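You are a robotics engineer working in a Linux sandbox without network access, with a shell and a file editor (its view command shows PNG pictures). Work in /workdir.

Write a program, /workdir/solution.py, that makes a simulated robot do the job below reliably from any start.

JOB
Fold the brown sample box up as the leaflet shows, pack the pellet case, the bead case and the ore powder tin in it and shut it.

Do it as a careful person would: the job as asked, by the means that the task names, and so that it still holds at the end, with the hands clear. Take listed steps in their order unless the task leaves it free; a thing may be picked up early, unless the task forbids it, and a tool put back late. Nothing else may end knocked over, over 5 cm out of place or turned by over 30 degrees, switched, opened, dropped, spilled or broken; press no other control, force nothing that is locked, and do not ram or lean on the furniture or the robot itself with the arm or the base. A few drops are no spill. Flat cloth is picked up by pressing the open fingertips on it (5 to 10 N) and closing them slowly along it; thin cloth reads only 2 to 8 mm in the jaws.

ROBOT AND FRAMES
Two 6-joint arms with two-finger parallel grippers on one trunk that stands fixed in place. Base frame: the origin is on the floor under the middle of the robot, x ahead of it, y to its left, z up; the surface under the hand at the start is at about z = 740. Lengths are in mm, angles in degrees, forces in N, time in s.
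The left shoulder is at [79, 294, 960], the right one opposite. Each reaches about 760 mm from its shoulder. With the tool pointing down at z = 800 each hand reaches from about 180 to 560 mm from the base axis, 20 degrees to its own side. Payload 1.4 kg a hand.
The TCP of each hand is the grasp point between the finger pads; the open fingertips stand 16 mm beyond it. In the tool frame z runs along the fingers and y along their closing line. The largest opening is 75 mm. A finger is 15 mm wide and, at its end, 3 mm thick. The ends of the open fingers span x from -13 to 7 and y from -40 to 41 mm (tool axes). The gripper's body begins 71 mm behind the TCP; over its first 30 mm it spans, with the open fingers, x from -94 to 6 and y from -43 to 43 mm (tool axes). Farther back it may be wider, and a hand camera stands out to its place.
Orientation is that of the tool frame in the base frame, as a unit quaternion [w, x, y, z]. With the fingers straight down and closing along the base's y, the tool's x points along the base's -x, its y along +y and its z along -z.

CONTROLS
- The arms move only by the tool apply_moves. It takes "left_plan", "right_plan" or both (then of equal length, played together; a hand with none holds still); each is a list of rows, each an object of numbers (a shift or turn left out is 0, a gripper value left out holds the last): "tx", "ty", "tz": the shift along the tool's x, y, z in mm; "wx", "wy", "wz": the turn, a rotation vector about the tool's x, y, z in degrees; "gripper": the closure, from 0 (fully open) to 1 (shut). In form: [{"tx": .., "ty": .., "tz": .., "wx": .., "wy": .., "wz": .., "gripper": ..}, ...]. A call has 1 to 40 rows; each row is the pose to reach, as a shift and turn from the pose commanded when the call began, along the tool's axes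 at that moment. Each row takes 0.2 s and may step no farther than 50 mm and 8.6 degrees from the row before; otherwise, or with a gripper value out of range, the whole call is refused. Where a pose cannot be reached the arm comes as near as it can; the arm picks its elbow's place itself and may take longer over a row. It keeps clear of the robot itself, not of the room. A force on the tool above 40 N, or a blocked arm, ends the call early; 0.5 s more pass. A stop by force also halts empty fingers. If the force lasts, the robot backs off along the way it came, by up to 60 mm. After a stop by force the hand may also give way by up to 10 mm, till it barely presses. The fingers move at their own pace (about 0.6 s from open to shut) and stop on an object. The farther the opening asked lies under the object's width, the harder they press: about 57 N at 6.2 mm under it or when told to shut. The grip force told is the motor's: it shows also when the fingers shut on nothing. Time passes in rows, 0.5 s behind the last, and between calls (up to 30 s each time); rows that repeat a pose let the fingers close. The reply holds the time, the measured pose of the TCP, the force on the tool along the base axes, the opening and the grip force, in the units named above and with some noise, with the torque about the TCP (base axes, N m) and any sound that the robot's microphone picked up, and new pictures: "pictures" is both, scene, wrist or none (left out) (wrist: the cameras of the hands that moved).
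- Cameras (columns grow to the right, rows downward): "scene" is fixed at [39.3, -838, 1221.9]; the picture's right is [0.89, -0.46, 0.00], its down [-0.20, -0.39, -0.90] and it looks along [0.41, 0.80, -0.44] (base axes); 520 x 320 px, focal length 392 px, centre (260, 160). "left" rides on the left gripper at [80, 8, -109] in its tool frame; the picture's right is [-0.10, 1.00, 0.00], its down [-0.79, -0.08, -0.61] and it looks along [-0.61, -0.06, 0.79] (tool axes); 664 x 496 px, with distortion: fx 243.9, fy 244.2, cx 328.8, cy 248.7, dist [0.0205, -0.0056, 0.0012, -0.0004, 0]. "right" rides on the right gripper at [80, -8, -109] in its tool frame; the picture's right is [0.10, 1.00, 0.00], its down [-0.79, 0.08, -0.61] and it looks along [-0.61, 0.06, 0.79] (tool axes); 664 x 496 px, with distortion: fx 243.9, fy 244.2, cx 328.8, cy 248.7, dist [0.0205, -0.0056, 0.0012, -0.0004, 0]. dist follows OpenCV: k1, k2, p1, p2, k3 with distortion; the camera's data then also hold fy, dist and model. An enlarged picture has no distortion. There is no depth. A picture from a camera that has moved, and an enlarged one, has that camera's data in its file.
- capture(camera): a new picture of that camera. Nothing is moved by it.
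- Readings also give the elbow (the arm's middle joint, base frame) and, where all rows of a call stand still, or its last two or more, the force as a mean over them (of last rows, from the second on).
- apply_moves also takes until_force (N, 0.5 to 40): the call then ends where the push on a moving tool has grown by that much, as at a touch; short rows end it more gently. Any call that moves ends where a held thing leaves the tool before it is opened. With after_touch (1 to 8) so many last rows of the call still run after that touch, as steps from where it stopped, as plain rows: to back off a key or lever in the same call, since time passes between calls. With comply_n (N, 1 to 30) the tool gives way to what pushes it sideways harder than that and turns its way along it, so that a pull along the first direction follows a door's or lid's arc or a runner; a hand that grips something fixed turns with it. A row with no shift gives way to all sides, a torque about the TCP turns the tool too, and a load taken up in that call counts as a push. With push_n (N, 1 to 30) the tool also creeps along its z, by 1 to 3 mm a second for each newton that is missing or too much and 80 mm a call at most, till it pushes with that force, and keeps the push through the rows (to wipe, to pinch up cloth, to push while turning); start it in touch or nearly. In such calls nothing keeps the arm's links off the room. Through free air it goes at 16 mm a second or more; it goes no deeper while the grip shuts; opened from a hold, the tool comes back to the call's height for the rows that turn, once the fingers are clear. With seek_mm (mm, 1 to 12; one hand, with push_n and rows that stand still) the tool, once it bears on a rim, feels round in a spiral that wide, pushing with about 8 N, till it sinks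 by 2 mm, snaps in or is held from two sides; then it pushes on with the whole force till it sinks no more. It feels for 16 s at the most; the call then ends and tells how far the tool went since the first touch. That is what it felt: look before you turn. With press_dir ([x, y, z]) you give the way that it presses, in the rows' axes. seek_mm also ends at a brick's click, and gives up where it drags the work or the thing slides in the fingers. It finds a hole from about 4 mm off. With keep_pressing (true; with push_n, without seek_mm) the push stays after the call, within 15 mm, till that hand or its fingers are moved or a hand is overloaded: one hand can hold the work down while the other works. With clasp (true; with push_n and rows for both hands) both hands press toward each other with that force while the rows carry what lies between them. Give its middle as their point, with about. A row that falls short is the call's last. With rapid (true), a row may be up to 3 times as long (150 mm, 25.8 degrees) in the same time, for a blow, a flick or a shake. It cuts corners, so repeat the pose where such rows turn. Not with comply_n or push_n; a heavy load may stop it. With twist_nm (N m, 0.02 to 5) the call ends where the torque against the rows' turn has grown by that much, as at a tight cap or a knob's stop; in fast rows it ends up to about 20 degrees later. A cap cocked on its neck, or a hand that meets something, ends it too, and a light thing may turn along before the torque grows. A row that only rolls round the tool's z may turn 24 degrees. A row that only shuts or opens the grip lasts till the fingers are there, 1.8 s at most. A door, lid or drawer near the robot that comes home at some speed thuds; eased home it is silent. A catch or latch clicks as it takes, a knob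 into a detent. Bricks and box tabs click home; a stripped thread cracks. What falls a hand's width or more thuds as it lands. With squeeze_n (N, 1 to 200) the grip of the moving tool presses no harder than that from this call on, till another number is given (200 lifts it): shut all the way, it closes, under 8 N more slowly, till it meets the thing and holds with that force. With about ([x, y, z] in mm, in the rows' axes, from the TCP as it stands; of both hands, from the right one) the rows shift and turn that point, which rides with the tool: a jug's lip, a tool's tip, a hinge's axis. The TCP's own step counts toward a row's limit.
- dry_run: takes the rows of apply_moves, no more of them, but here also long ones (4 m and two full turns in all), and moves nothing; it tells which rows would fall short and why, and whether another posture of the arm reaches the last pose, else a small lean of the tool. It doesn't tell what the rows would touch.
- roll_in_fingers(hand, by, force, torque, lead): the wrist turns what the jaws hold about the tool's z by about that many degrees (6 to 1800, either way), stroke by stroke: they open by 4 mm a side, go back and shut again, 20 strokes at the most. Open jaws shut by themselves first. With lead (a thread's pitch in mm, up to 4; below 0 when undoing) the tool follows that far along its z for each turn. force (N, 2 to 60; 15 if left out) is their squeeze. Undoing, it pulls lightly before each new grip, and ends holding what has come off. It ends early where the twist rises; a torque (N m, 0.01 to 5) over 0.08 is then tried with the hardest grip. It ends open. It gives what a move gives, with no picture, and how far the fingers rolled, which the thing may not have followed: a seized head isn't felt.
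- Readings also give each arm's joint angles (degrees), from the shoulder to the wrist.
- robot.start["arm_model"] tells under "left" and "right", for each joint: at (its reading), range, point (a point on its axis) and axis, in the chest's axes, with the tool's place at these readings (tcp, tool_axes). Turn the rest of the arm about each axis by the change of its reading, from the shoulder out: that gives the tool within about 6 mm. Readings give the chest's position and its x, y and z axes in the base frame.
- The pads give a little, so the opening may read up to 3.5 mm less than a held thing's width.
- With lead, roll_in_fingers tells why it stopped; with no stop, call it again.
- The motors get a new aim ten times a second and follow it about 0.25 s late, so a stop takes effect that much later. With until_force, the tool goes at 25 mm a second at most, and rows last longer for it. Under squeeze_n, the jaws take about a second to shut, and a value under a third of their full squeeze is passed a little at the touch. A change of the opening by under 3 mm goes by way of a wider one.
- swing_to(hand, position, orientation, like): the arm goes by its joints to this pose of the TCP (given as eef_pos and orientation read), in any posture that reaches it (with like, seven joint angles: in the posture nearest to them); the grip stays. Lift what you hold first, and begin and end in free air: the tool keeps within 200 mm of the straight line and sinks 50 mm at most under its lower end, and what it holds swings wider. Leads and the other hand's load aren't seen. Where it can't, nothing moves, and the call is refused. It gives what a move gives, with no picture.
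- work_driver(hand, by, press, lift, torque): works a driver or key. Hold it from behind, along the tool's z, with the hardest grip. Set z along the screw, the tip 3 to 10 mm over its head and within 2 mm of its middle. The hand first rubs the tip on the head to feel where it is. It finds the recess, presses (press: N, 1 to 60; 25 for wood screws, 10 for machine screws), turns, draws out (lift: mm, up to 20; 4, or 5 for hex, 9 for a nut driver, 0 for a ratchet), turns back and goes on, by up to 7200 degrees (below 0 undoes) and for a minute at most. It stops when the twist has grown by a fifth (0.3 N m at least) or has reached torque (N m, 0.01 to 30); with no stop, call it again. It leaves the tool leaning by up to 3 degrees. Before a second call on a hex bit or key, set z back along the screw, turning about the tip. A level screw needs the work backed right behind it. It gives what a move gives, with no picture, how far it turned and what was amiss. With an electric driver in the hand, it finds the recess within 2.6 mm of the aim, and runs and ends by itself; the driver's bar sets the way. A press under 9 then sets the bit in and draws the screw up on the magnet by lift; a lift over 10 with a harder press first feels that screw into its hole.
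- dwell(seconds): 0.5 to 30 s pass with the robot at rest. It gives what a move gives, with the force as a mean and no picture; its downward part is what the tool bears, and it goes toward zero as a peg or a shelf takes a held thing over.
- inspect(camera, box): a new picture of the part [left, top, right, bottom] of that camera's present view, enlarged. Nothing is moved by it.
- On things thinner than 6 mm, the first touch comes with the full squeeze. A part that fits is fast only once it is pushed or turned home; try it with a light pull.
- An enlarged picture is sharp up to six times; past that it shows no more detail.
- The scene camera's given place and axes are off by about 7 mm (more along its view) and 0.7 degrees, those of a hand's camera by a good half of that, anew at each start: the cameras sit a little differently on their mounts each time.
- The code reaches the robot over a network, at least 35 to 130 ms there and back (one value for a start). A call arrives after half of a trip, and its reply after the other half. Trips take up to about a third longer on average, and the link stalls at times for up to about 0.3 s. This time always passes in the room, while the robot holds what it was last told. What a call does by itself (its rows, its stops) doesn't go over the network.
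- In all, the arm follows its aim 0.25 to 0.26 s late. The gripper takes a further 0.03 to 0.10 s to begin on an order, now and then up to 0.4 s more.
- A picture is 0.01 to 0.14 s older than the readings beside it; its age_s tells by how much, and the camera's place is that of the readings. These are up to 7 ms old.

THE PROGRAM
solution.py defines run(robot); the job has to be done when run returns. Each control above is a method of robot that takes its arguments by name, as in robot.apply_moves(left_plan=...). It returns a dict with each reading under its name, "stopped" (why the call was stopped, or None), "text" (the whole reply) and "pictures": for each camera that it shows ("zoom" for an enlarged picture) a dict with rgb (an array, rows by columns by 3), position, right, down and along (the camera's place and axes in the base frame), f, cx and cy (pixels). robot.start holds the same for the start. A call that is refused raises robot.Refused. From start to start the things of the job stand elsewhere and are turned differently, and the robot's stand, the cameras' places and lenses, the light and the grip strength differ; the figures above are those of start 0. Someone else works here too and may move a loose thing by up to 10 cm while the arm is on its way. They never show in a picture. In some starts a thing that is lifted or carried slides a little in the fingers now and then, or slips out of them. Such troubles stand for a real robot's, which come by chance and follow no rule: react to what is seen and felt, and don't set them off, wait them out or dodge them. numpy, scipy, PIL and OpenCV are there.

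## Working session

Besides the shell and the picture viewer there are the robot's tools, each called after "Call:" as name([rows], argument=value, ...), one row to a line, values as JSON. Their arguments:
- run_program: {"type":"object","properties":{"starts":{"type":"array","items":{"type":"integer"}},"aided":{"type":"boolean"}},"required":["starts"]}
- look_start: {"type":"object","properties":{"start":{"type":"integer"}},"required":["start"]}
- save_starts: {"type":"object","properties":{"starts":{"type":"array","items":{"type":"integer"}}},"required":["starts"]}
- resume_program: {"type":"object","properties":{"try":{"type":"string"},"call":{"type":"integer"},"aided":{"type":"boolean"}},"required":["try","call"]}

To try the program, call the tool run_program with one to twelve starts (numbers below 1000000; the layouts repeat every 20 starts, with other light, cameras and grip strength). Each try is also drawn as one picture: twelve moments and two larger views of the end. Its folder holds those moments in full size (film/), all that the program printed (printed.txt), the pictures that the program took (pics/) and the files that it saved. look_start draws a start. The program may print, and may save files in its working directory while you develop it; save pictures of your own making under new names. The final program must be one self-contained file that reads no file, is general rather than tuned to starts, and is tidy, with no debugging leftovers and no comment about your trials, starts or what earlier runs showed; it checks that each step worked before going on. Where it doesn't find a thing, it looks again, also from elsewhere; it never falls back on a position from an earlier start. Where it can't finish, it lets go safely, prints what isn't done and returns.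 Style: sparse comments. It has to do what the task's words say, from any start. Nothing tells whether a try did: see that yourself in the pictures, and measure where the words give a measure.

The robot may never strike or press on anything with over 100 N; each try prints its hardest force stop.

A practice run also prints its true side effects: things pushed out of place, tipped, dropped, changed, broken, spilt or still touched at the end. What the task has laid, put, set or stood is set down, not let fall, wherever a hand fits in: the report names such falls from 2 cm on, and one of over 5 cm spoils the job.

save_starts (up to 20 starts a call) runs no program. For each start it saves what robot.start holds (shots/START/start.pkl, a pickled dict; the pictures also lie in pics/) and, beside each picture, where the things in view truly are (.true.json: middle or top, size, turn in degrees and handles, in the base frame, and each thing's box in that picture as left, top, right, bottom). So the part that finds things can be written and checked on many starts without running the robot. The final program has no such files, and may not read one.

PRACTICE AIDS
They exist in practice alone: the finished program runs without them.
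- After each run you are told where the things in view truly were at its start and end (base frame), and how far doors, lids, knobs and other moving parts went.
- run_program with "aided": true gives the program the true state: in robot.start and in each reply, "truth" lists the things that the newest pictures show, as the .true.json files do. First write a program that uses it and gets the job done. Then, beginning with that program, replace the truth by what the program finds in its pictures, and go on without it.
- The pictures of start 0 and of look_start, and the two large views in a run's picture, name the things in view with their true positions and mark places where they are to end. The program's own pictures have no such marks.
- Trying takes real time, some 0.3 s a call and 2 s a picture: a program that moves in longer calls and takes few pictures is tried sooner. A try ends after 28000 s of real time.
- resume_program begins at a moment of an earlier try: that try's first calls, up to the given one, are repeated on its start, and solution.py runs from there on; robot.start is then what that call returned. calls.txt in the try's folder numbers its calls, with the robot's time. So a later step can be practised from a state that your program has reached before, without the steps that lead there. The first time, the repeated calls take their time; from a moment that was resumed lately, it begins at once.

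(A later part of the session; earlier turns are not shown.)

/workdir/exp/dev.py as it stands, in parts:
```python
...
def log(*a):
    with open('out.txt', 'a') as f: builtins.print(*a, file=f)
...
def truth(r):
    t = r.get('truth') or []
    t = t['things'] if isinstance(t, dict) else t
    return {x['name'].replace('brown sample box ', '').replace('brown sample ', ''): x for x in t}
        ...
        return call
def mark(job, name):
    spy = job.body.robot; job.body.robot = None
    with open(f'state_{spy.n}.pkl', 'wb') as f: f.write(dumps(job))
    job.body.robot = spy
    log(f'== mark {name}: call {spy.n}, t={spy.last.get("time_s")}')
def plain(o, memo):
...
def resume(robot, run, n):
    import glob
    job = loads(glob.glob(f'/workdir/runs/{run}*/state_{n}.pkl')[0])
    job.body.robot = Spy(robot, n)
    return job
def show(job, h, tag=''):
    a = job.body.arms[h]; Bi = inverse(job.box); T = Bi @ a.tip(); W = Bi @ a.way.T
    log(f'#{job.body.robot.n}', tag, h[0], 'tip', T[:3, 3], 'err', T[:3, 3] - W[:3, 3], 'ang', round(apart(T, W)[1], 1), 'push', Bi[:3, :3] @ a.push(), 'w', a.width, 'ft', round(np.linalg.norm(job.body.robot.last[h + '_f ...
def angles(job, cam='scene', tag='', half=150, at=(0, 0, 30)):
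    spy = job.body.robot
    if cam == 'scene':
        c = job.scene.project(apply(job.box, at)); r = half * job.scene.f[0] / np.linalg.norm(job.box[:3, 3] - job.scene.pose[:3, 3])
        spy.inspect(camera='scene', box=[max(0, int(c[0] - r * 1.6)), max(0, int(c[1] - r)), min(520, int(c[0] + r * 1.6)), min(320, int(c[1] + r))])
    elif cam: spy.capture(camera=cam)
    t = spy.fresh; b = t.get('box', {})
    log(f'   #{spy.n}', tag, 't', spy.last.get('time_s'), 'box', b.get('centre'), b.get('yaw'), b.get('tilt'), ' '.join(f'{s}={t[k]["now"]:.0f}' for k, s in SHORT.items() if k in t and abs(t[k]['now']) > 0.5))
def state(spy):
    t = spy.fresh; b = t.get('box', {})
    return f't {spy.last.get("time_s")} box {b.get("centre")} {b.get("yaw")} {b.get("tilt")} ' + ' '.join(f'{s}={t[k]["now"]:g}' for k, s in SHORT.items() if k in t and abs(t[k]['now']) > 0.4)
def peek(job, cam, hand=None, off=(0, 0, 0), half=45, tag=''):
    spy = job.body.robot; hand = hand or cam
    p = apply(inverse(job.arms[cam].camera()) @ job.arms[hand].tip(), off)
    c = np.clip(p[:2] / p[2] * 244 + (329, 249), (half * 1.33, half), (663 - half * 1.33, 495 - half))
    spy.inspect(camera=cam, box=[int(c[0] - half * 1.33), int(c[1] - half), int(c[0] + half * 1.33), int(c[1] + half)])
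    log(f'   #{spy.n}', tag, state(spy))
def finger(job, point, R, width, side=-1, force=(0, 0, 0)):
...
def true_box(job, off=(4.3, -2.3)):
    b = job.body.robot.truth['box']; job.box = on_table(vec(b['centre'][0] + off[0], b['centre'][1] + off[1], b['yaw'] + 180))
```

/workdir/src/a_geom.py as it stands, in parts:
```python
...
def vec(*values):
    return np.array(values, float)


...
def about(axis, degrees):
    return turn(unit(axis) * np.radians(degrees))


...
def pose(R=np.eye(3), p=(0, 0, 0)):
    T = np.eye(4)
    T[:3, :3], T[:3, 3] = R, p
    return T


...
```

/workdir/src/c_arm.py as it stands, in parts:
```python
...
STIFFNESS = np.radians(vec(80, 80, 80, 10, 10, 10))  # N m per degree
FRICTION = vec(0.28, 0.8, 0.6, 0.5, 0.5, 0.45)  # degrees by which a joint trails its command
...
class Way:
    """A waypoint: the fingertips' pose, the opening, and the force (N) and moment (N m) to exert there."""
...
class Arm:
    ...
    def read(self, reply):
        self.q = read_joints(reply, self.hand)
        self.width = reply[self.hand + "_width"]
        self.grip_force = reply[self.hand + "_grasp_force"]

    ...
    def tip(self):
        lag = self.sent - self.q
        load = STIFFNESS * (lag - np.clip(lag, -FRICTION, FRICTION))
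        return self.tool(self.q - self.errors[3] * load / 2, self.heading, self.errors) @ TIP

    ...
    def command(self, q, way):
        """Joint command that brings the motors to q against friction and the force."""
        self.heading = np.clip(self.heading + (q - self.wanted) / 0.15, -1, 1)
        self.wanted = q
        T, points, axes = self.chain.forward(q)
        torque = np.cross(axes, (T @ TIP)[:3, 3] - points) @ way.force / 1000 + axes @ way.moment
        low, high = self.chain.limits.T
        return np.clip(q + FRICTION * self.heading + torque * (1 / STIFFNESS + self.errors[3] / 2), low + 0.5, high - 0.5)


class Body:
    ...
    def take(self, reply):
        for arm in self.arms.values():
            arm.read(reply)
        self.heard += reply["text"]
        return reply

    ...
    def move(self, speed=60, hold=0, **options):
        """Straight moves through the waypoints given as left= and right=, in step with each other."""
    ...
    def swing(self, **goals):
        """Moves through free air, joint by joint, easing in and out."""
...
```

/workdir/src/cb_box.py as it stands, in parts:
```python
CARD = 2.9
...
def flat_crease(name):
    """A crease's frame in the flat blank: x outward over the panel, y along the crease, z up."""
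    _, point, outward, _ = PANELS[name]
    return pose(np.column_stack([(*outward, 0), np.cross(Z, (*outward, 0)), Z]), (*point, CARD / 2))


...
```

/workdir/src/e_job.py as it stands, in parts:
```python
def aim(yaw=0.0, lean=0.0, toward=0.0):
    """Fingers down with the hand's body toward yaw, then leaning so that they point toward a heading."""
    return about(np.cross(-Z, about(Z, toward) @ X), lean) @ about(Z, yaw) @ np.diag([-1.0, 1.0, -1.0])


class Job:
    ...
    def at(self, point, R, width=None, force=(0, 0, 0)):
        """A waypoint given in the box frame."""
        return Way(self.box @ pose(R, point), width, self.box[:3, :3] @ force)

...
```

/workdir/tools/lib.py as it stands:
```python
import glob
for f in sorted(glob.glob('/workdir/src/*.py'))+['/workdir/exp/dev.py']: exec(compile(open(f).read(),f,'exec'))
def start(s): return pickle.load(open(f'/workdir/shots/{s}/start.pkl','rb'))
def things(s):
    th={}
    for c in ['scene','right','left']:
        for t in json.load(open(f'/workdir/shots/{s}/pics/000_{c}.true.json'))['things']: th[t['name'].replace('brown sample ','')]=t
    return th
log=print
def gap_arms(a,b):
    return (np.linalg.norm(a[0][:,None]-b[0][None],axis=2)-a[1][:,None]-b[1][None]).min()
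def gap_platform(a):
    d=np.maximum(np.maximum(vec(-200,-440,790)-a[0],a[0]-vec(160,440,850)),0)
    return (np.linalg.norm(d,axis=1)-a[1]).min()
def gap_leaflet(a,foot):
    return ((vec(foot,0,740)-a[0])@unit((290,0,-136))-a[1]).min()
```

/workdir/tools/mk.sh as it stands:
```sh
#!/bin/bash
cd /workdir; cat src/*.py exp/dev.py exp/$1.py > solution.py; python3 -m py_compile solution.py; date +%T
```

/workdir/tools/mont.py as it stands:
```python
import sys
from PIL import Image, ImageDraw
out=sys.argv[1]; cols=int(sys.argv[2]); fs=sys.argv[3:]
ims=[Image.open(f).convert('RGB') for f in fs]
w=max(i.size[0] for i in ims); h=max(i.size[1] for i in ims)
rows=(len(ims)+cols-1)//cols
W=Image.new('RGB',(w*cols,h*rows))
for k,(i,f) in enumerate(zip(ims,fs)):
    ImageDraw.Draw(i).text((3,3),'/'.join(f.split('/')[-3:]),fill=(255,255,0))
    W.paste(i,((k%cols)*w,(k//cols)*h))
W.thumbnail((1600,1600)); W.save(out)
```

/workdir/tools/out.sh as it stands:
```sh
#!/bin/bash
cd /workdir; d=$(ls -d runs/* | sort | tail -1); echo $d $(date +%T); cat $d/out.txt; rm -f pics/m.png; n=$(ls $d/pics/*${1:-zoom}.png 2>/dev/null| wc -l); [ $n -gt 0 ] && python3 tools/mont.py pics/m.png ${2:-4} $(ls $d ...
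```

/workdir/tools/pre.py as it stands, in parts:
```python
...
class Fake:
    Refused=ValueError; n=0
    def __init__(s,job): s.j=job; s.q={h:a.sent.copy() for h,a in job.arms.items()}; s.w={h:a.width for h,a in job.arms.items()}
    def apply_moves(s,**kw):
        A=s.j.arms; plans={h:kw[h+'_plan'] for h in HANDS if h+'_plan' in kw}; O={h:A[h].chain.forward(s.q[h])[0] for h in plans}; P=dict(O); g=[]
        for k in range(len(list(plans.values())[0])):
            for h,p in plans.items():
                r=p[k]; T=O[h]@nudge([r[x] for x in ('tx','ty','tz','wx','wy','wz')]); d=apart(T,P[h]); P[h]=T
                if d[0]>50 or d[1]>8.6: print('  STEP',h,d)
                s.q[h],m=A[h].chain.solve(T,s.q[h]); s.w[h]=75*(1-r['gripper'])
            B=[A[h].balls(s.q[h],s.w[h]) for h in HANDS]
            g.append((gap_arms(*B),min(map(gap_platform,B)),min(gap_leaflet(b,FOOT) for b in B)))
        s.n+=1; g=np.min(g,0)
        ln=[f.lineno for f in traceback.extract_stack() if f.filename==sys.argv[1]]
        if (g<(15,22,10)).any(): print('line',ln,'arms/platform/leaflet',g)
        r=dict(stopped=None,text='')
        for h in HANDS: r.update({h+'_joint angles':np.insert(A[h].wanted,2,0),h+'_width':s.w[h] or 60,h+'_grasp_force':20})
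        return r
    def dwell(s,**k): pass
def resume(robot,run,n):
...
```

Call:
resume_program(try="017_start0", call=41, aided=true)

```text
start 0: the program ran to its end; ended at 181 s after 64 calls; force stops 0; side effects: none; picture: runs/020_start0/film.png
truly, at the start (base frame, mm): brown sample box middle [387.0, -86.0, 741.0], turned -175.0 degrees; pellet case middle [370.0, 231.0, 749.0], turned 29.0 degrees; brown sample box inside top [387.0, -88.0, 743.0], turned -175.0 degrees; bead case middle [542.0, 243.0, 749.0], turned -145.0 degrees; ore powder tin middle [607.0, 152.0, 749.0], turned -128.0 degrees; brown sample box inner wall middle [371.0, 88.0, 741.0], turned to -0.0 degrees (shut 90.0, open 0.0); brown sample box right side middle [277.0, -96.0, 741.0], turned to -0.0 degrees (shut 90.0, open 0.0); brown sample box right front ear middle [266.0, 18.0, 741.0], turned to -0.0 degrees (shut 90.0, open 0.0); brown sample box wall top middle [374.0, 59.0, 741.0], turned to -0.0 degrees (shut 90.0, open 0.0); brown sample box front wall middle [376.0, 29.0, 741.0], turned to -0.0 degrees (shut 90.0, open 0.0); brown sample box right back ear middle [288.0, -211.0, 741.0], turned to 0.0 degrees (shut 90.0, open 0.0); brown sample box left front ear middle [486.0, 39.0, 741.0], turned to -0.0 degrees (shut 90.0, open 0.0); brown sample box back wall middle [398.0, -201.0, 741.0], turned to -0.0 degrees (shut 90.0, open 0.0); brown sample box left side middle [497.0, -76.0, 741.0], turned to -0.0 degrees (shut 90.0, open 0.0); brown sample box right lid wing middle [308.0, -324.0, 741.0], turned to 0.0 degrees (shut 90.0, open 0.0); brown sample box left back ear middle [508.0, -190.0, 741.0], turned to 0.0 degrees (shut 90.0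, open 0.0)
truly, at the end (base frame, mm): brown sample box middle [400.0, -77.0, 742.0], turned 180.0 degrees; pellet case middle [370.0, 231.0, 749.0], turned 29.0 degrees; brown sample box inside top [400.0, -79.0, 743.0], turned 180.0 degrees; bead case middle [542.0, 243.0, 749.0], turned -145.0 degrees; ore powder tin middle [607.0, 152.0, 749.0], turned -128.0 degrees; brown sample box right side middle [290.0, -77.0, 748.0], turned to 14.0 degrees (shut 90.0, open 0.0); brown sample box inner wall middle [401.0, 98.0, 742.0], turned to -0.1 degrees (shut 90.0, open 0.0); brown sample box right back ear middle [290.0, -192.0, 748.0], turned to 0.2 degrees (shut 90.0, open 0.0); brown sample box wall top middle [401.0, 68.0, 742.0], turned to -0.1 degrees (shut 90.0, open 0.0); brown sample box front wall middle [401.0, 39.0, 742.0], turned to 0.4 degrees (shut 90.0, open 0.0); brown sample box back wall middle [399.0, -193.0, 741.0], turned to -0.0 degrees (shut 90.0, open 0.0); brown sample box right front ear middle [291.0, 39.0, 748.0], turned to 0.4 degrees (shut 90.0, open 0.0); brown sample box left front ear middle [510.0, 37.0, 749.0], turned to 0.1 degrees (shut 90.0, open 0.0); brown sample box left side middle [510.0, -78.0, 749.0], turned to 16.5 degrees (shut 90.0, open 0.0); brown sample box right lid wing middle [298.0, -306.0, 742.0], turned to 0.9 degrees (shut 90.0, open 0.0); brown sample box left back ear middle [509.0, -193.0, 749.0], turned to 0.2 degrees (shut 90.0, open 0.0)
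truly, parts that move: brown sample box inner wall turns from 90 (shut) to 0 (open) degrees: -0 at the start, -0.1 to -0 on the way, -0.1 at the end; brown sample box right side turns from 90 (shut) to 0 (open) degrees: -0 at the start, -0 to 41.1 on the way, 14 at the end; brown sample box right front ear turns from 90 (shut) to 0 (open) degrees: -0 at the start, -0 to 0.6 on the way, 0.4 at the end; brown sample box wall top turns from 90 (shut) to 0 (open) degrees: -0 at the start, -0.1 to -0 on the way, -0.1 at the end; brown sample box front wall turns from 90 (shut) to 0 (open) degrees: -0 at the start, -0 to 0.7 on the way, 0.4 at the end; brown sample box right back ear turns from 90 (shut) to 0 (open) degrees: 0 at the start, 0 to 0.2 on the way, 0.2 at the end; brown sample box left front ear turns from 90 (shut) to 0 (open) degrees: -0 at the start, -0 to 0.3 on the way, 0.1 at the end; brown sample box back wall turns from 90 (shut) to 0 (open) degrees: -0 at the start, -0 to 2.7 on the way, -0 at the end
```

```bash
cd /workdir; tools/out.sh zoom 6 24
```

```text
runs/020_start0 01:22:41
#44  r tip [102.3   1.3   1.4] err [-2.1  1.3 -0. ] ang 0.3 push [  0.9  -0.1 -21.2] w 74.9 ft 23
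#45 closed r tip [101.5   1.2   1.3] err [-0.4  1.2 -0.1] ang 0.4 push [  1.    0.4 -18.9] w 71.3 ft 20
   grip 9.5 tilt -2.2
   #46  t 106.2 box [378.0, -88.0, 741.0] -175.0 0 Rs=1
#47 lifted r tip [85.2  1.3 16.6] err [-5.6  1.3 -6.2] ang 1.6 push [-1.7 -0.5 -5.3] w 37.4 ft 5
   grip 0.1 tilt 39.1
   #48  t 109.4 box [378.0, -88.0, 741.0] -175.0 0 Rs=1 Ls=10.7
#50 failed r tip [101.   -0.1  43.6] err [-0.5 -0.1 -2.4] ang 0.4 push [-0.5  0.3  1.6] w 74.4 ft 2
   grip 0.0 tilt 4.9
   #51  t 113.0 box [377.0, -88.0, 741.0] -175.0 0 Rs=1 Ls=10.7
#54  r tip [102.5   0.8   1.5] err [-1.9  0.8  0. ] ang 0.3 push [  1.1  -0.3 -21.6] w 74.4 ft 23
#55 closed r tip [102.8   1.9   1.2] err [ 0.9  1.9 -0.2] ang 0.6 push [  1.    0.3 -19.2] w 66.5 ft 18
   grip 10.1 tilt -2.0
   #56  t 120.4 box [378.0, -88.0, 741.0] -175.0 0 Rs=1 Ls=11.5
#57 lifted r tip [94.8  3.6 22.4] err [ 4.   3.6 -0.4] ang 1.4 push [-3.3 -0.1 -4.7] w 47.0 ft 8
   grip 9.7 tilt 40.7
   #58  t 123.1 box [367.0, -90.0, 741.0] -174.0 0 Rs=0.9 Ls=49.2
#59 upright r tip [104.9   1.6   7.2] err [20.5  1.6  4.3] ang 4.5 push [ -2.1   0.9 -11.1] w 39.1 ft 13
   grip 16.8 tilt 4.5
   #60  t 127.0 box [367.0, -90.0, 741.0] -174.0 0 Rs=0.9 Ls=14
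#62 over 10 r tip [87.8  2.6  3.2] err [ 3.4  2.6 -0. ] ang 1.0 push [-0.5 -0.1 -3.4] w 0.0 ft 7
   grip 0.0 tilt 10.7
   #63  t 130.0 box [337.0, -97.0, 755.0] -172.0 9 Rs=0.8 Ls=9 Rfe=0.6 fw=0.6 bw=2.6 Lw=1
#66 released r tip [85.9  1.7 11.4] err [1.5 1.7 2.5] ang 0.5 push [-0.2  0.1  0.7] w 40.1 ft 4
   grip 0.1 tilt 0.3
   #67  t 132.8 box [351.0, -92.0, 741.0] -173.0 0 Rs=0.8 Ls=9.4 Rfe=0.6 fw=0.6 Lw=1.1
#69 over 24 r tip [84.9  0.9  3.8] err [0.6 0.9 0.3] ang 0.5 push [-0.8  0.  -2.9] w 0.0 ft 6
   grip 0.1 tilt 24.2
   #70  t 136.1 box [352.0, -92.0, 753.0] -174.0 8 Rs=0.8 Ls=8 Rfe=0.6 fw=0.6 bw=2.2 Lw=1.4
#74 released r tip [82.8 -0.  11.9] err [-1.6 -0.   3. ] ang 0.5 push [0.4 0.3 0.1] w 40.1 ft 2
   grip 0.0 tilt -0.5
   #75  t 141.3 box [390.0, -78.0, 742.0] 179.0 0 Rs=0.8 Ls=15.5 Rfe=0.5 Lw=1.4
   #77  t 143.1 box [390.0, -78.0, 742.0] 179.0 0 Rs=1 Ls=16 Lw=1
== mark far: call 77, t=143.1
#80  r tip [-107.2  -31.3    2.6] err [-2.8 -1.3  1.1] ang 0.4 push [ -1.3  -0.4 -25.1] w 73.9 ft 26
#81 closed r tip [-104.4  -30.9    2.6] err [-2.5 -0.9  1.2] ang 0.6 push [ -0.6  -0.4 -24.5] w 64.3 ft 24
   grip 14.6 tilt -2.2
   #82  t 151.7 box [389.0, -78.0, 741.0] 179.0 0 Rs=0.8 Ls=16.1 Rfe=0.5
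#83 lifted r tip [-94.  -30.7  16.6] err [-1.3 -0.7 -4.8] ang 0.3 push [-0.1  0.6 -8.7] w 42.0 ft 12
   grip 0.0 tilt 36.4
   #84  t 154.4 box [390.0, -77.0, 741.0] 179.0 0 Rs=9.5 Ls=16.2 Rfe=0.5
#86 failed r tip [-102.8  -30.8   46.3] err [-1.3 -0.8  0.4] ang 0.2 push [0.3 0.4 4.5] w 74.9 ft 1
   grip 0.1 tilt 5.2
   #87  t 157.9 box [394.0, -79.0, 741.0] 179.0 0 Rs=9.5 Ls=16.2 Rfe=0.5
#90  r tip [-108.7  -31.7    2.2] err [-4.3 -1.7  0.8] ang 0.5 push [ -0.7  -0.9 -24.5] w 74.9 ft 23
#91 closed r tip [-104.3  -30.7    2.7] err [-2.4 -0.7  1.2] ang 0.7 push [ -0.3  -0.7 -24.4] w 65.3 ft 21
   grip 13.7 tilt -2.1
   #92  t 164.7 box [392.0, -78.0, 741.0] 179.0 0 Rs=9.5 Ls=16.3 Rfe=0.5 fw=0.5
#93 lifted r tip [-99.9 -30.4  19.3] err [-7.3 -0.4 -2.1] ang 1.4 push [ 0.9  0.6 -8.5] w 48.7 ft 13
   grip 9.2 tilt 37.6
   #94  t 167.3 box [398.0, -78.0, 741.0] 179.0 0 Rs=41.1 Ls=16.4 Rfe=0.5 fw=0.5
#95 upright r tip [-109.2  -31.5    6.1] err [-24.8  -1.5   3.2] ang 4.7 push [  2.9  -2.2 -17.5] w 42.5 ft 18
   grip 16.0 tilt 4.6
   #96  t 171.0 box [399.0, -78.0, 744.0] 179.0 1 Rs=9.2 Ls=16.4 Rfe=0.5 fw=0.5 bw=0.6
#98 over 24 r tip [-92.1 -32.6   3.5] err [-7.9 -2.6 -0.1] ang 1.4 push [ 0.9  0.3 -3.4] w 0.0 ft 8
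   grip 34.1 tilt 25.4
   #99  t 174.6 box [413.0, -79.0, 751.0] 179.0 7 Rs=6.6 Ls=16.5 fw=0.7 bw=1.9 Rw=0.9
#102 released r tip [-84.6 -30.9  10.4] err [-0.2 -0.9  1.5] ang 0.5 push [-0.   0.4  2.1] w 40.1 ft 1
   grip 0.1 tilt -0.1
   #103  t 178.6 box [400.0, -77.0, 741.0] 180.0 0 Rs=11.5 Ls=16.5 Rw=0.9
   #105  t 180.4 box [400.0, -77.0, 742.0] 180.0 0 Rs=14 Ls=16 Rw=1
== mark near: call 105, t=180.4
```

```bash
cd /workdir
python3 - <<'EOF'
s=open('exp/dev.py').read()
s=s.replace("""def mark(job, name):
    spy = job.body.robot; job.body.robot = None
""","""def mark(job, name=None):
    spy = job.body.robot; job.body.robot = None; job.scene.rgb = job.scene.rgb[:, :, :0]
""").replace("    log(f'== mark {name}","    if name: log(f'== mark {name}").replace("    log(f'   #{spy.n}', tag, state(spy))","    log(f'   #{spy.n}', tag, state(spy)); mark(job)")
open('exp/dev.py','w').write(s)
EOF
cat > exp/e11.py <<'EOF'
TRUE = {'far side': 'left side', 'near side': 'right side', 'far wing': 'left lid wing', 'near wing': 'right lid wing', 'flap': 'lid flap'}
def pinch_fold(j, hand, name, L, along, flip, over, top=36, shift=0):
    b = j.body; arm = j.arms[hand]
    def way(d, tilt, span, press=0, share=0, up=0, width=None):
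        R = about(Y, -tilt)
        T = H @ pose(R @ aim(90 * flip), vec(-d, 0, CARD + up) + R @ X * span / 2)
        return Way(T, width, -press * Z, np.cross(H[:3, :3] @ R @ X * -share * span / 2000, -press * Z))
    def obs(tag): show(j, hand, tag); peek(j, hand, half=110, tag=f'grip {arm.grip_force} tilt {np.degrees(np.arcsin(arm.tip()[:3, 2] @ H[:3, 0])):.1f}')
    go = lambda ways, **k: b.move(**{hand: ways}, **k)
    for stroke in range(5):
        H = j.box @ flat_crease(name) @ pose(p=(0, along, -CARD / 2))
        a = b.robot.truth[TRUE[name]]['now']
        d = min(69 - L * np.cos(np.radians(a)), 22); span = d + L * np.cos(np.radians(a))
        if stroke == 0: b.swing(**{hand: way(d, -2.3, 74, up=60, width=74)})
        go(way(d, -2.3, 74, up=6), speed=50)
        go([way(d, -2.3, 74), way(d, -2.3, 74, 20, 0.45)], speed=15)
        go(way(d, -2.3, span, 20, 0.45, width=0), hold=2, squeeze_n=11); show(j, hand, 'closed')
        go([way(d, t, span - t / 8, 21, 1) for t in (2, 10, 18)], speed=50, squeeze_n=14); obs('half')
        if arm.width > 30:
            go([way(d, t, span - t / 6, 21 - (t - 18) / 3, 1) for t in (27, top)], speed=50); obs('top')
        if arm.width < 30 and a > 20: break
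        go(way(d, top, 70, 4, 1, width=74), hold=1); go(way(d, 10, 74, up=8)); obs('released'); true_box(j)
    go(way(1.5, 0, 3, 8), hold=3, squeeze_n=50); obs('clamped')
    for o in over:
        go(way(1.5, o, 3, 8), speed=40); obs(f'over {o}')
        go(way(1.5, 0, 3, 2), speed=40)
        if o == over[-1] and shift: H = pose(p=(shift, 0, 0)) @ H; j.box = pose(p=(shift, 0, 0)) @ j.box; go(way(1.5, 0, 3, up=1))
        go(way(1.5, 0, 3, up=2)); go(way(1.5, 0, 3, up=6, width=40)); obs('released')
        if o != over[-1]: go(way(1.5, 0, 3, 0, up=3, width=0), hold=3)
    go(way(1.5, 8, 3, up=72)); angles(j, half=130); true_box(j)

def run(robot):
    j = resume(robot, '020', 105); b = j.body; at = j.at; angles(j); true_box(j)
    pinch_fold(j, 'right', 'near side', 52, 30, -1, (22,), shift=-25); mark(j, 'near')
    pinch_fold(j, 'right', 'far side', 52, 0, 1, (22, 30, -18), shift=25); mark(j, 'far')
EOF
sed -i "s/Refused=ValueError; n=0/Refused=ValueError; n=0; truth={k:dict(now=15) for k in SHORT}/" tools/pre.py
python3 tools/pre.py e11 2>&1 | tail -5; tools/mk.sh e11
```

```text
    def __init__(s,job): s.j=job; s.q={h:a.sent.copy() for h,a in job.arms.items()}; s.w={h:a.width for h,a in job.arms.items()}
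                           ^^^^^^^^^^^^^^^^^^^^^^^^^^^
  File "/workdir/src/c_arm.py", line 181, in move
    raise OutOfReach(f"the {hand} hand cannot reach {way.T[:3, 3].round()} {q}")
OutOfReach: the right hand cannot reach [464. -79. 743.] [ 31.4  87.6  10.8  89.2  83.7 -60. ]
01:23:13
```

```bash
cd /workdir; sed -i 's/(22, 30, -18)/(22,)/; s/-1, (22,), shift/-1, (18, 32, -20, 22), shift/' exp/e11.py; python3 tools/pre.py e11 2>&1 | tail -5; tools/mk.sh e11
```

```text
checked; leads over limit: {(34, 20, 9): np.float64(1.1545906820519112)}
01:23:20
```

```bash
cd /workdir; python3 - <<'EOF'
s=open('src/c_arm.py').read()
s=s.replace("""        low, high = self.chain.limits.T
        return np.clip(q + FRICTION * self.heading + torque * (1 / STIFFNESS + self.errors[3] / 2), low""","""        lead = torque * (1 / STIFFNESS + self.errors[3] / 2)
        lead /= max(1, np.abs(lead).max() / 9.5, abs(lead[1:4].sum()) / 17)  # more would count as a blocked arm
        low, high = self.chain.limits.T
        return np.clip(q + FRICTION * self.heading + lead, low""")
open('src/c_arm.py','w').write(s)
EOF
sed -i 's/(t - 18) \/ 3/(t - 18) \/ 2/' exp/e11.py; python3 tools/pre.py e11 2>&1 | tail -5; tools/mk.sh e11
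```

```text
checked; leads over limit: {}
01:23:28
```

Call:
resume_program(try="020_start0", call=105, aided=true)

```text
start 0: the program crashed; ended at 258 s after 69 calls; force stops 0; side effects: none; picture: runs/021_start0/film.png
truly, at the start (base frame, mm): brown sample box middle [387.0, -86.0, 741.0], turned -175.0 degrees; pellet case middle [370.0, 231.0, 749.0], turned 29.0 degrees; brown sample box inside top [387.0, -88.0, 743.0], turned -175.0 degrees; bead case middle [542.0, 243.0, 749.0], turned -145.0 degrees; ore powder tin middle [607.0, 152.0, 749.0], turned -128.0 degrees; brown sample box inner wall middle [371.0, 88.0, 741.0], turned to -0.0 degrees (shut 90.0, open 0.0); brown sample box right side middle [277.0, -96.0, 741.0], turned to -0.0 degrees (shut 90.0, open 0.0); brown sample box right front ear middle [266.0, 18.0, 741.0], turned to -0.0 degrees (shut 90.0, open 0.0); brown sample box wall top middle [374.0, 59.0, 741.0], turned to -0.0 degrees (shut 90.0, open 0.0); brown sample box front wall middle [376.0, 29.0, 741.0], turned to -0.0 degrees (shut 90.0, open 0.0); brown sample box right back ear middle [288.0, -211.0, 741.0], turned to 0.0 degrees (shut 90.0, open 0.0); brown sample box left front ear middle [486.0, 39.0, 741.0], turned to -0.0 degrees (shut 90.0, open 0.0); brown sample box back wall middle [398.0, -201.0, 741.0], turned to -0.0 degrees (shut 90.0, open 0.0); brown sample box left side middle [497.0, -76.0, 741.0], turned to -0.0 degrees (shut 90.0, open 0.0); brown sample box right lid wing middle [308.0, -324.0, 741.0], turned to 0.0 degrees (shut 90.0, open 0.0); brown sample box left back ear middle [508.0, -190.0, 741.0], turned to 0.0 degrees (shut 90.0, open 0.0)
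truly, at the end (base frame, mm): brown sample box middle [409.0, -79.0, 742.0], turned 179.0 degrees; pellet case middle [370.0, 231.0, 749.0], turned 29.0 degrees; brown sample box inside top [409.0, -80.0, 743.0], turned 179.0 degrees; bead case middle [542.0, 243.0, 749.0], turned -145.0 degrees; ore powder tin middle [607.0, 152.0, 749.0], turned -128.0 degrees; brown sample box right side middle [313.0, -76.0, 765.0], turned to 63.1 degrees (shut 90.0, open 0.0); brown sample box right back ear middle [311.0, -191.0, 765.0], turned to 0.1 degrees (shut 90.0, open 0.0); brown sample box inner wall middle [414.0, 96.0, 742.0], turned to -0.1 degrees (shut 90.0, open 0.0); brown sample box wall top middle [413.0, 67.0, 742.0], turned to -0.1 degrees (shut 90.0, open 0.0); brown sample box right front ear middle [317.0, 39.0, 765.0], turned to 0.3 degrees (shut 90.0, open 0.0); brown sample box front wall middle [412.0, 37.0, 742.0], turned to 0.1 degrees (shut 90.0, open 0.0); brown sample box back wall middle [407.0, -194.0, 742.0], turned to -0.0 degrees (shut 90.0, open 0.0); brown sample box left front ear middle [521.0, 34.0, 751.0], turned to -0.1 degrees (shut 90.0, open 0.0); brown sample box left side middle [518.0, -81.0, 751.0], turned to 21.6 degrees (shut 90.0, open 0.0); brown sample box right lid wing middle [303.0, -306.0, 742.0], turned to 0.9 degrees (shut 90.0, open 0.0); brown sample box left back ear middle [515.0, -196.0, 751.0], turned to 0.1 degrees (shut 90.0, open 0.0)
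truly, parts that move: brown sample box inner wall turns from 90 (shut) to 0 (open) degrees: -0 at the start, -0.1 to -0 on the way, -0.1 at the end; brown sample box right side turns from 90 (shut) to 0 (open) degrees: -0 at the start, -0 to 121.1 on the way, 63.1 at the end; brown sample box right front ear turns from 90 (shut) to 0 (open) degrees: -0 at the start, -0 to 0.6 on the way, 0.3 at the end; brown sample box wall top turns from 90 (shut) to 0 (open) degrees: -0 at the start, -0.1 to -0 on the way, -0.1 at the end; brown sample box front wall turns from 90 (shut) to 0 (open) degrees: -0 at the start, -0 to 0.7 on the way, 0.1 at the end; brown sample box right back ear turns from 90 (shut) to 0 (open) degrees: 0 at the start, 0 to 0.2 on the way, 0.1 at the end; brown sample box left front ear turns from 90 (shut) to 0 (open) degrees: -0 at the start, -0.1 to 0.3 on the way, -0.1 at the end; brown sample box back wall turns from 90 (shut) to 0 (open) degrees: -0 at the start, -0.3 to 2.7 on the way, -0 at the end
Traceback (most recent call last):
  File "solution.py", line 721, in run
    pinch_fold(j, 'right', 'far side', 52, 0, 1, (22,), shift=25); mark(j, 'far')
    ~~~~~~~~~~^^^^^^^^^^^^^^^^^^^^^^^^^^^^^^^^^^^^^^^^^^^^^^^^^^^
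  File "solution.py", line 700, in pinch_fold
    if stroke == 0: b.swing(**{hand: way(d, -2.3, 74, up=60, width=74)})
                    ~~~~~~~^^^^^^^^^^^^^^^^^^^^^^^^^^^^^^^^^^^^^^^^^^^^^
  File "solution.py", line 338, in swing
    raise OutOfReach(f"the {hand} hand cannot reach {way.T[:3, 3].round()} {q}")
<run_path>.OutOfReach: the right hand cannot reach [514. -83. 801.] [ 30.2  74.   23.5  84.1  89.8 -59.4]
```

```bash
cd /workdir; tools/out.sh zoom 6 24
```

```text
runs/021_start0 01:28:28
   #106  t 180.5 box [400.0, -77.0, 742.0] 180.0 0 Rs=14 Ls=16 Rw=1
#110 closed r tip [-102.7  -29.9    2.3] err [-2.3  0.1  0.8] ang 0.5 push [ -0.6  -1.  -23.4] w 66.0 ft 22
#111 half r tip [-101.5  -30.5   13.4] err [-3.9 -0.5  0.1] ang 0.7 push [ -2.8   0.1 -20.8] w 60.0 ft 23
   #112 grip 8.4 tilt 18.5 t 189.2 box [399.0, -77.0, 741.0] 180.0 0 Rs=40.6 Ls=16.5 Rw=0.9
#113 top r tip [-99.7 -30.3  19.2] err [-8.3 -0.3 -2.2] ang 1.7 push [ 1.   0.7 -8.4] w 48.0 ft 13
   #114 grip 11.1 tilt 37.6 t 190.7 box [404.0, -77.0, 741.0] 179.0 0 Rs=51.4 Ls=16.6 Rw=0.9
#116 released r tip [-102.7  -31.4   16. ] err [-0.4 -1.4 -1.3] ang 0.5 push [0.4 0.2 2. ] w 73.9 ft 5
   #117 grip 0.1 tilt 10.1 t 193.9 box [410.0, -78.0, 741.0] 179.0 0 Rs=21.1 Ls=16.6 Rw=0.9
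#120 closed r tip [-101.3  -30.3    2.6] err [-2.9 -0.3  1.1] ang 0.9 push [ -0.5  -1.1 -24.5] w 64.8 ft 22
#121 half r tip [-102.8  -29.3   12.8] err [-7.2  0.7 -0.4] ang 1.9 push [ -2.5  -0.2 -21.1] w 50.4 ft 21
   #122 grip 5.6 tilt 19.9 t 201.1 box [411.0, -78.0, 741.0] 179.0 0 Rs=46.2 Ls=16.7 Rw=0.9
#123 top r tip [-99.  -30.1  18. ] err [-9.6 -0.1 -3.4] ang 2.1 push [ 1.3  0.5 -8.1] w 45.6 ft 12
   #124 grip 10.7 tilt 38.0 t 202.6 box [412.0, -78.0, 741.0] 179.0 0 Rs=63.1 Ls=16.8 Rw=0.9
#126 released r tip [-101.6  -30.2   16.7] err [-1.2 -0.2 -0.6] ang 0.2 push [0.5 0.  0.9] w 74.4 ft 3
   #127 grip 0.1 tilt 10.2 t 205.8 box [421.0, -80.0, 742.0] 179.0 0 Rs=28 Ls=16.8 Rw=0.9
#130 closed r tip [-98.6 -32.    2.3] err [-2.2 -2.   0.8] ang 1.3 push [ -0.7  -0.9 -24.3] w 62.4 ft 22
#131 half r tip [-95.1 -32.7  12.9] err [-1.5 -2.7 -0.2] ang 1.0 push [ -3.2   0.3 -21.6] w 52.8 ft 22
   #132 grip 4.9 tilt 18.3 t 212.2 box [420.0, -80.0, 741.0] 179.0 0 Rs=59.2 Ls=16.8 Rw=0.9
#133 top r tip [-93.7 -31.7  17.7] err [-6.2 -1.7 -3.4] ang 1.3 push [ 0.5  0.7 -8.3] w 38.2 ft 13
   #134 grip 8.0 tilt 37.2 t 213.7 box [426.0, -79.0, 741.0] 179.0 0 Rs=75.9 Ls=17.5 Rw=0.9
#136 released r tip [-100.   -30.9   15.8] err [-1.1 -0.9 -1.5] ang 0.3 push [0.4 0.2 1.1] w 73.7 ft 3
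   #137 grip 0.1 tilt 10.1 t 216.9 box [429.0, -79.0, 741.0] 179.0 0 Rs=35.4 Ls=18.3 Rw=0.9
#140 closed r tip [-96.3 -31.    2.3] err [-1.7 -1.   0.6] ang 1.0 push [ -0.8  -1.  -23.9] w 55.4 ft 21
#141 half r tip [-81.3 -29.7   5.6] err [10.7  0.3 -6.9] ang 2.2 push [ -3.5   0.7 -19.3] w 11.3 ft 19
   #142 grip 5.3 tilt 16.0 t 225.6 box [427.0, -78.0, 741.0] 179.0 0 Rs=104.9 Ls=18.3 fw=0.7 Rw=0.9
#143 clamped r tip [-83.5 -29.4   4.7] err [0.9 0.6 1.8] ang 0.9 push [ 0.4  0.2 -6.4] w 2.2 ft 8
   #144 grip 57.1 tilt 0.3 t 227.9 box [429.0, -78.0, 741.0] 179.0 0 Rs=90 Ls=18.3 fw=0.5 Rw=0.9
#145 over 18 r tip [-83.  -29.1   3.9] err [1.4 0.9 0.6] ang 0.8 push [-0.5 -0.1 -7.8] w 2.2 ft 9
   #146 grip 57.0 tilt 17.6 t 229.5 box [429.0, -78.0, 741.0] 179.0 0 Rs=107.3 Ls=18.3 fw=0.5 Rw=0.9
#149 released r tip [-88.2 -31.9   7.4] err [-3.8 -1.9 -1.5] ang 1.0 push [0.2 0.5 3. ] w 40.1 ft 2
   #150 grip 0.3 tilt 0.7 t 233.3 box [430.0, -78.0, 742.0] 179.0 0 Rs=60.5 Ls=18.7 fw=0.5 Rw=0.9
#152 over 32 r tip [-82.5 -29.3   4.5] err [1.6 0.7 0.8] ang 0.7 push [-0.5  0.1 -7.9] w 2.2 ft 11
   #153 grip 57.2 tilt 31.3 t 236.9 box [428.0, -78.0, 741.0] 179.0 0 Rs=121.1 Ls=20.7 Rw=0.9
#156 released r tip [-87.2 -32.1   7.3] err [-2.8 -2.1 -1.6] ang 0.9 push [0.  0.6 2.7] w 40.1 ft 2
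   #157 grip 0.8 tilt 0.4 t 241.4 box [429.0, -78.0, 741.0] 179.0 0 Rs=63.6 Ls=20.7 Rw=0.9
#159 over -20 r tip [-86.3 -31.6   6.5] err [-2.  -1.6  4.1] ang 0.6 push [  1.5   0.2 -10. ] w 2.2 ft 12
   #160 grip 54.0 tilt -19.9 t 244.5 box [427.0, -77.0, 741.0] 179.0 0 Rs=69.8 Ls=21.2 Rw=0.9
#163 released r tip [-86.  -30.6   7.5] err [-1.6 -0.6 -1.4] ang 0.6 push [-0.3  0.5  2.2] w 40.1 ft 2
   #164 grip 0.0 tilt 0.2 t 247.9 box [429.0, -77.0, 742.0] 179.0 0 Rs=64.9 Ls=21.2 Rw=0.9
#166 over 22 r tip [-82.9 -28.4   5. ] err [1.4 1.6 1.5] ang 0.9 push [-0.6 -0.1 -8.1] w 1.9 ft 11
   #167 grip 57.5 tilt 21.2 t 251.1 box [428.0, -77.0, 741.0] 179.0 0 Rs=111 Ls=21.6 Rw=0.9
#171 released r tip [-86.4 -34.6   7.5] err [-2.  -4.6 -1.4] ang 1.1 push [-0.5  1.   3.5] w 40.1 ft 2
   #172 grip 0.0 tilt 0.1 t 255.8 box [409.0, -79.0, 742.0] 179.0 0 Rs=63.1 Ls=21.6 Rw=0.9
   #174  t 257.7 box [409.0, -79.0, 742.0] 179.0 0 Rs=63 Ls=22 Rw=1
== mark near: call 174, t=257.7
```

```bash
cd /workdir
cat > exp/e12.py <<'EOF'
def run(robot):
    j = resume(robot, '021', 174); b = j.body; at = j.at
    RL = aim(0, 30, -85); R = aim(90, 22, 0)
    def f(a, F=0, r=42, off=4):
        c, s = np.cos(np.radians(a)), np.sin(np.radians(a))
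        return at((-84.4 - r * c - off * s, -40, 1.45 + r * s - off * c), R, 0, (F * s, 0, F * c))
    def obs(tag): show(j, 'right', tag); peek(j, 'left', 'right', half=110)
    b.swing(left=at((10, 50, 70), RL, 0), right=at((-125, -40, 70), R, 0))
    b.move(left=[at((10, 50, 3), RL), at((10, 50, 3), RL, force=(0, 0, -18))], right=f(50)); obs(50)
    for a in (70, 80, 90): b.move(right=f(a), speed=20); obs(a)
    b.move(right=f(90, 3), speed=20); obs('90+3')
    b.move(right=f(110, 5), speed=20); obs('110+5')
    b.robot.dwell(seconds=30); b.take(b.robot.dwell(seconds=30)); obs('held')
    b.move(right=[f(90, 2), f(50)]); obs('released')
    for top in (140, 160, 178):
        b.move(right=[f(a, (a - 60) / 15) for a in np.linspace(70, top, 8)], speed=30); obs(top); show(j, 'left')
        if top == 178: b.move(right=f(178, 15)); obs('hard')
        b.move(right=[f(a) for a in np.linspace(top, 55, 8)], speed=50); obs('released')
    b.move(right=at((-125, -40, 70), R, 0)); angles(j); mark(j, 'flat')
EOF
sed -i 's/    def dwell(s,\*\*k): pass/    def dwell(s,**k): return s.r/; s/^        return r$/        s.r=r; return r/' tools/pre.py
python3 tools/pre.py e12 2>&1 | tail -5; tools/mk.sh e12
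```

```text
checked; leads over limit: {}
01:29:01
```

Call:
resume_program(try="021_start0", call=174, aided=true)

```text
start 0: the program ran to its end; ended at 358 s after 34 calls; force stops 0; side effects: sample box is still touched; picture: runs/022_start0/film.png
truly, at the start (base frame, mm): brown sample box middle [387.0, -86.0, 741.0], turned -175.0 degrees; pellet case middle [370.0, 231.0, 749.0], turned 29.0 degrees; brown sample box inside top [387.0, -88.0, 743.0], turned -175.0 degrees; bead case middle [542.0, 243.0, 749.0], turned -145.0 degrees; ore powder tin middle [607.0, 152.0, 749.0], turned -128.0 degrees; brown sample box inner wall middle [371.0, 88.0, 741.0], turned to -0.0 degrees (shut 90.0, open 0.0); brown sample box right side middle [277.0, -96.0, 741.0], turned to -0.0 degrees (shut 90.0, open 0.0); brown sample box right front ear middle [266.0, 18.0, 741.0], turned to -0.0 degrees (shut 90.0, open 0.0); brown sample box wall top middle [374.0, 59.0, 741.0], turned to -0.0 degrees (shut 90.0, open 0.0); brown sample box front wall middle [376.0, 29.0, 741.0], turned to -0.0 degrees (shut 90.0, open 0.0); brown sample box right back ear middle [288.0, -211.0, 741.0], turned to 0.0 degrees (shut 90.0, open 0.0); brown sample box left front ear middle [486.0, 39.0, 741.0], turned to -0.0 degrees (shut 90.0, open 0.0); brown sample box back wall middle [398.0, -201.0, 741.0], turned to -0.0 degrees (shut 90.0, open 0.0); brown sample box left side middle [497.0, -76.0, 741.0], turned to -0.0 degrees (shut 90.0, open 0.0); brown sample box right lid wing middle [308.0, -324.0, 741.0], turned to 0.0 degrees (shut 90.0, open 0.0); brown sample box left back ear middle [508.0, -190.0, 741.0], turned to 0.0 degrees (shut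 90.0, open 0.0)
truly, at the end (base frame, mm): brown sample box middle [411.0, -79.0, 741.0], turned 179.0 degrees; pellet case middle [370.0, 231.0, 749.0], turned 29.0 degrees; brown sample box inside top [411.0, -81.0, 743.0], turned 179.0 degrees; bead case middle [542.0, 243.0, 749.0], turned -145.0 degrees; ore powder tin middle [607.0, 152.0, 749.0], turned -128.0 degrees; brown sample box front wall middle [413.0, 37.0, 742.0], turned to 0.1 degrees (shut 90.0, open 0.0); brown sample box right side middle [327.0, -78.0, 768.0], turned to 90.9 degrees (shut 90.0, open 0.0); brown sample box wall top middle [413.0, 66.0, 742.0], turned to -0.1 degrees (shut 90.0, open 0.0); brown sample box right back ear middle [306.0, -185.0, 768.0], turned to -40.0 degrees (shut 90.0, open 0.0); brown sample box left front ear middle [521.0, 34.0, 751.0], turned to -0.1 degrees (shut 90.0, open 0.0); brown sample box inner wall middle [414.0, 96.0, 742.0], turned to -0.1 degrees (shut 90.0, open 0.0); brown sample box left side middle [520.0, -81.0, 751.0], turned to 21.5 degrees (shut 90.0, open 0.0); brown sample box right front ear middle [310.0, 31.0, 768.0], turned to -40.1 degrees (shut 90.0, open 0.0); brown sample box back wall middle [409.0, -195.0, 742.0], turned to 0.1 degrees (shut 90.0, open 0.0); brown sample box left back ear middle [517.0, -196.0, 751.0], turned to 0.1 degrees (shut 90.0, open 0.0); brown sample box right lid wing middle [306.0, -307.0, 742.0], turned to 0.8 degrees (shut 90.0, open 0.0)
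truly, parts that move: brown sample box inner wall turns from 90 (shut) to 0 (open) degrees: -0 at the start, -0.1 to -0 on the way, -0.1 at the end; brown sample box right side turns from 90 (shut) to 0 (open) degrees: -0 at the start, -0 to 161.4 on the way, 90.9 at the end; brown sample box right front ear turns from 90 (shut) to 0 (open) degrees: -0 at the start, -78.8 to 0.4 on the way, -40.1 at the end; brown sample box wall top turns from 90 (shut) to 0 (open) degrees: -0 at the start, -0.1 to -0 on the way, -0.1 at the end; brown sample box front wall turns from 90 (shut) to 0 (open) degrees: -0 at the start, -0 to 0.7 on the way, 0.1 at the end; brown sample box right back ear turns from 90 (shut) to 0 (open) degrees: 0 at the start, -78.8 to 0.2 on the way, -40 at the end; brown sample box left front ear turns from 90 (shut) to 0 (open) degrees: -0 at the start, -0.1 to 0.1 on the way, -0.1 at the end; brown sample box back wall turns from 90 (shut) to 0 (open) degrees: -0 at the start, -0.3 to 0.2 on the way, 0.1 at the end
```

```bash
cd /workdir; tools/out.sh zoom 6 24
```

```text
runs/022_start0 01:34:40
#176 50 r tip [-117.8  -42.2   28.9] err [-3.3 -2.2 -2.1] ang 0.7 push [ 2.1 -0.6 -4.7] w 0.0 ft 3
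   #177  t 263.3 box [409.0, -79.0, 741.0] 179.0 0 Rs=63 Ls=21.6 Rw=0.9
#178 70 r tip [-104.9  -39.    38.3] err [-2.3  1.  -1.3] ang 0.3 push [ 0.6 -0.4 -1.2] w 0.0 ft 2
   #179  t 264.8 box [409.0, -79.0, 741.0] 179.0 0 Rs=65.3 Ls=21.6 Rw=0.9
#180 80 r tip [-99.5 -39.8  40.5] err [-3.9  0.2 -1.7] ang 1.0 push [ 1.6 -0.4 -2.2] w 0.0 ft 3
   #181  t 265.8 box [409.0, -79.0, 741.0] 179.0 0 Rs=72.3 Ls=21.6 Rw=0.9
#182 90 r tip [-93.9 -39.4  41.2] err [-5.5  0.6 -2.3] ang 1.3 push [ 2.4 -0.7 -3.7] w 0.0 ft 4
   #183  t 266.9 box [409.0, -79.0, 741.0] 179.0 0 Rs=78.3 Ls=21.6 Rw=0.9
#184 90+3 r tip [-88.2 -39.9  42. ] err [ 0.2  0.1 -1.4] ang 0.5 push [ 3.5 -0.2 -1.7] w 0.0 ft 3
   #185  t 267.9 box [409.0, -79.0, 741.0] 179.0 0 Rs=85.9 Ls=21.6 Rw=0.9
#186 110+5 r tip [-68.9 -38.6  43.8] err [4.9 1.4 1.5] ang 0.9 push [ 4.3  0.1 -2.7] w 0.0 ft 4
   #187  t 269.4 box [409.0, -79.0, 741.0] 179.0 0 Rs=112 Ls=21.6 Rw=0.9
#189 held r tip [-67.1 -39.   43.5] err [6.7 1.  1.2] ang 1.1 push [ 3.5  0.3 -1.5] w 0.0 ft 4
   #190  t 330.6 box [410.0, -79.0, 741.0] 179.0 0 Rs=112.8 Ls=21.5 Rw=0.8
#191 released r tip [-116.   -41.    31.3] err [-1.6 -1.   0.2] ang 0.1 push [0.2 0.2 0.7] w 0.0 ft 1
   #192  t 332.3 box [410.0, -79.0, 741.0] 179.0 0 Rs=63.1 Ls=21.5 Rw=0.8
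#193 140 r tip [-57.1 -39.1  29.7] err [-2.3  0.9 -1.8] ang 0.4 push [ 5.2 -0.4 -7.6] w 0.0 ft 7
   #194  t 336.3 box [410.0, -79.0, 741.0] 179.0 0 Rs=134.9 Ls=21.5 Rfe=-1.1 Rbe=-1 Rw=0.8
#194  l tip [10.8 51.7  3.9] err [0.8 1.7 0.9] ang 0.5 push [ -0.4  -1.5 -20.2] w 0.0 ft 20
#195 released r tip [-114.5  -41.3   31.5] err [-2.7 -1.3 -2.1] ang 0.1 push [ 0.5 -0.5 -0.7] w 0.0 ft 2
   #196  t 338.8 box [410.0, -79.0, 741.0] 179.0 0 Rs=70.8 Ls=21.5 Rfe=-1.3 Rbe=-1.3 Rw=0.8
#197 160 r tip [-51.1 -38.3  27.2] err [-4.8  1.7  7.6] ang 0.7 push [  8.1  -0.9 -16.8] w 0.0 ft 15
   #198  t 342.7 box [411.0, -79.0, 741.0] 179.0 0 Rs=143.4 Ls=21.5 Rfe=-17.7 Rbe=-17.7 Rw=0.8
#198  l tip [11.  51.3  4.1] err [1.  1.3 1.1] ang 0.5 push [ -0.4  -1.5 -20.3] w 0.0 ft 20
#199 released r tip [-112.1  -40.8   32.6] err [-0.3 -0.8 -1. ] ang 0.3 push [-0.1  0.1  0.9] w 0.0 ft 2
   #200  t 346.8 box [411.0, -79.0, 741.0] 179.0 0 Rs=78.8 Ls=21.5 Rfe=-7 Rbe=-7 Rw=0.8
#201 178 r tip [-46.  -36.7  23.6] err [-3.4  3.3 16.7] ang 0.9 push [  8.8  -1.2 -23.5] w 0.0 ft 24
   #202  t 350.6 box [411.0, -79.0, 741.0] 179.0 0 Rs=151.1 Ls=21.5 Rfe=-40.5 Rbe=-40.5
#202  l tip [10.8 51.1  4.3] err [0.8 1.1 1.3] ang 0.5 push [ -0.4  -1.5 -20.4] w 0.0 ft 21
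#203 hard r tip [-42.3 -36.1  17.1] err [ 0.3  3.9 10.2] ang 1.1 push [  6.2  -1.  -26.4] w 0.0 ft 26
   #204  t 351.9 box [411.0, -79.0, 741.0] 179.0 0 Rs=161.4 Ls=21.5 Rfe=-78.8 Rbe=-78.8
#205 released r tip [-112.6  -41.4   34. ] err [-0.8 -1.4  0.5] ang 0.2 push [ 0.6  0.1 -0.5] w 0.0 ft 2
   #206  t 356.6 box [411.0, -79.0, 741.0] 179.0 0 Rs=90.9 Ls=21.5 Rfe=-40.1 Rbe=-40 Rw=0.8
   #208  t 358.0 box [411.0, -79.0, 741.0] 179.0 0 Rs=91 Ls=22 Rfe=-40 Rbe=-40 Rw=1
== mark flat: call 208, t=358.0
```

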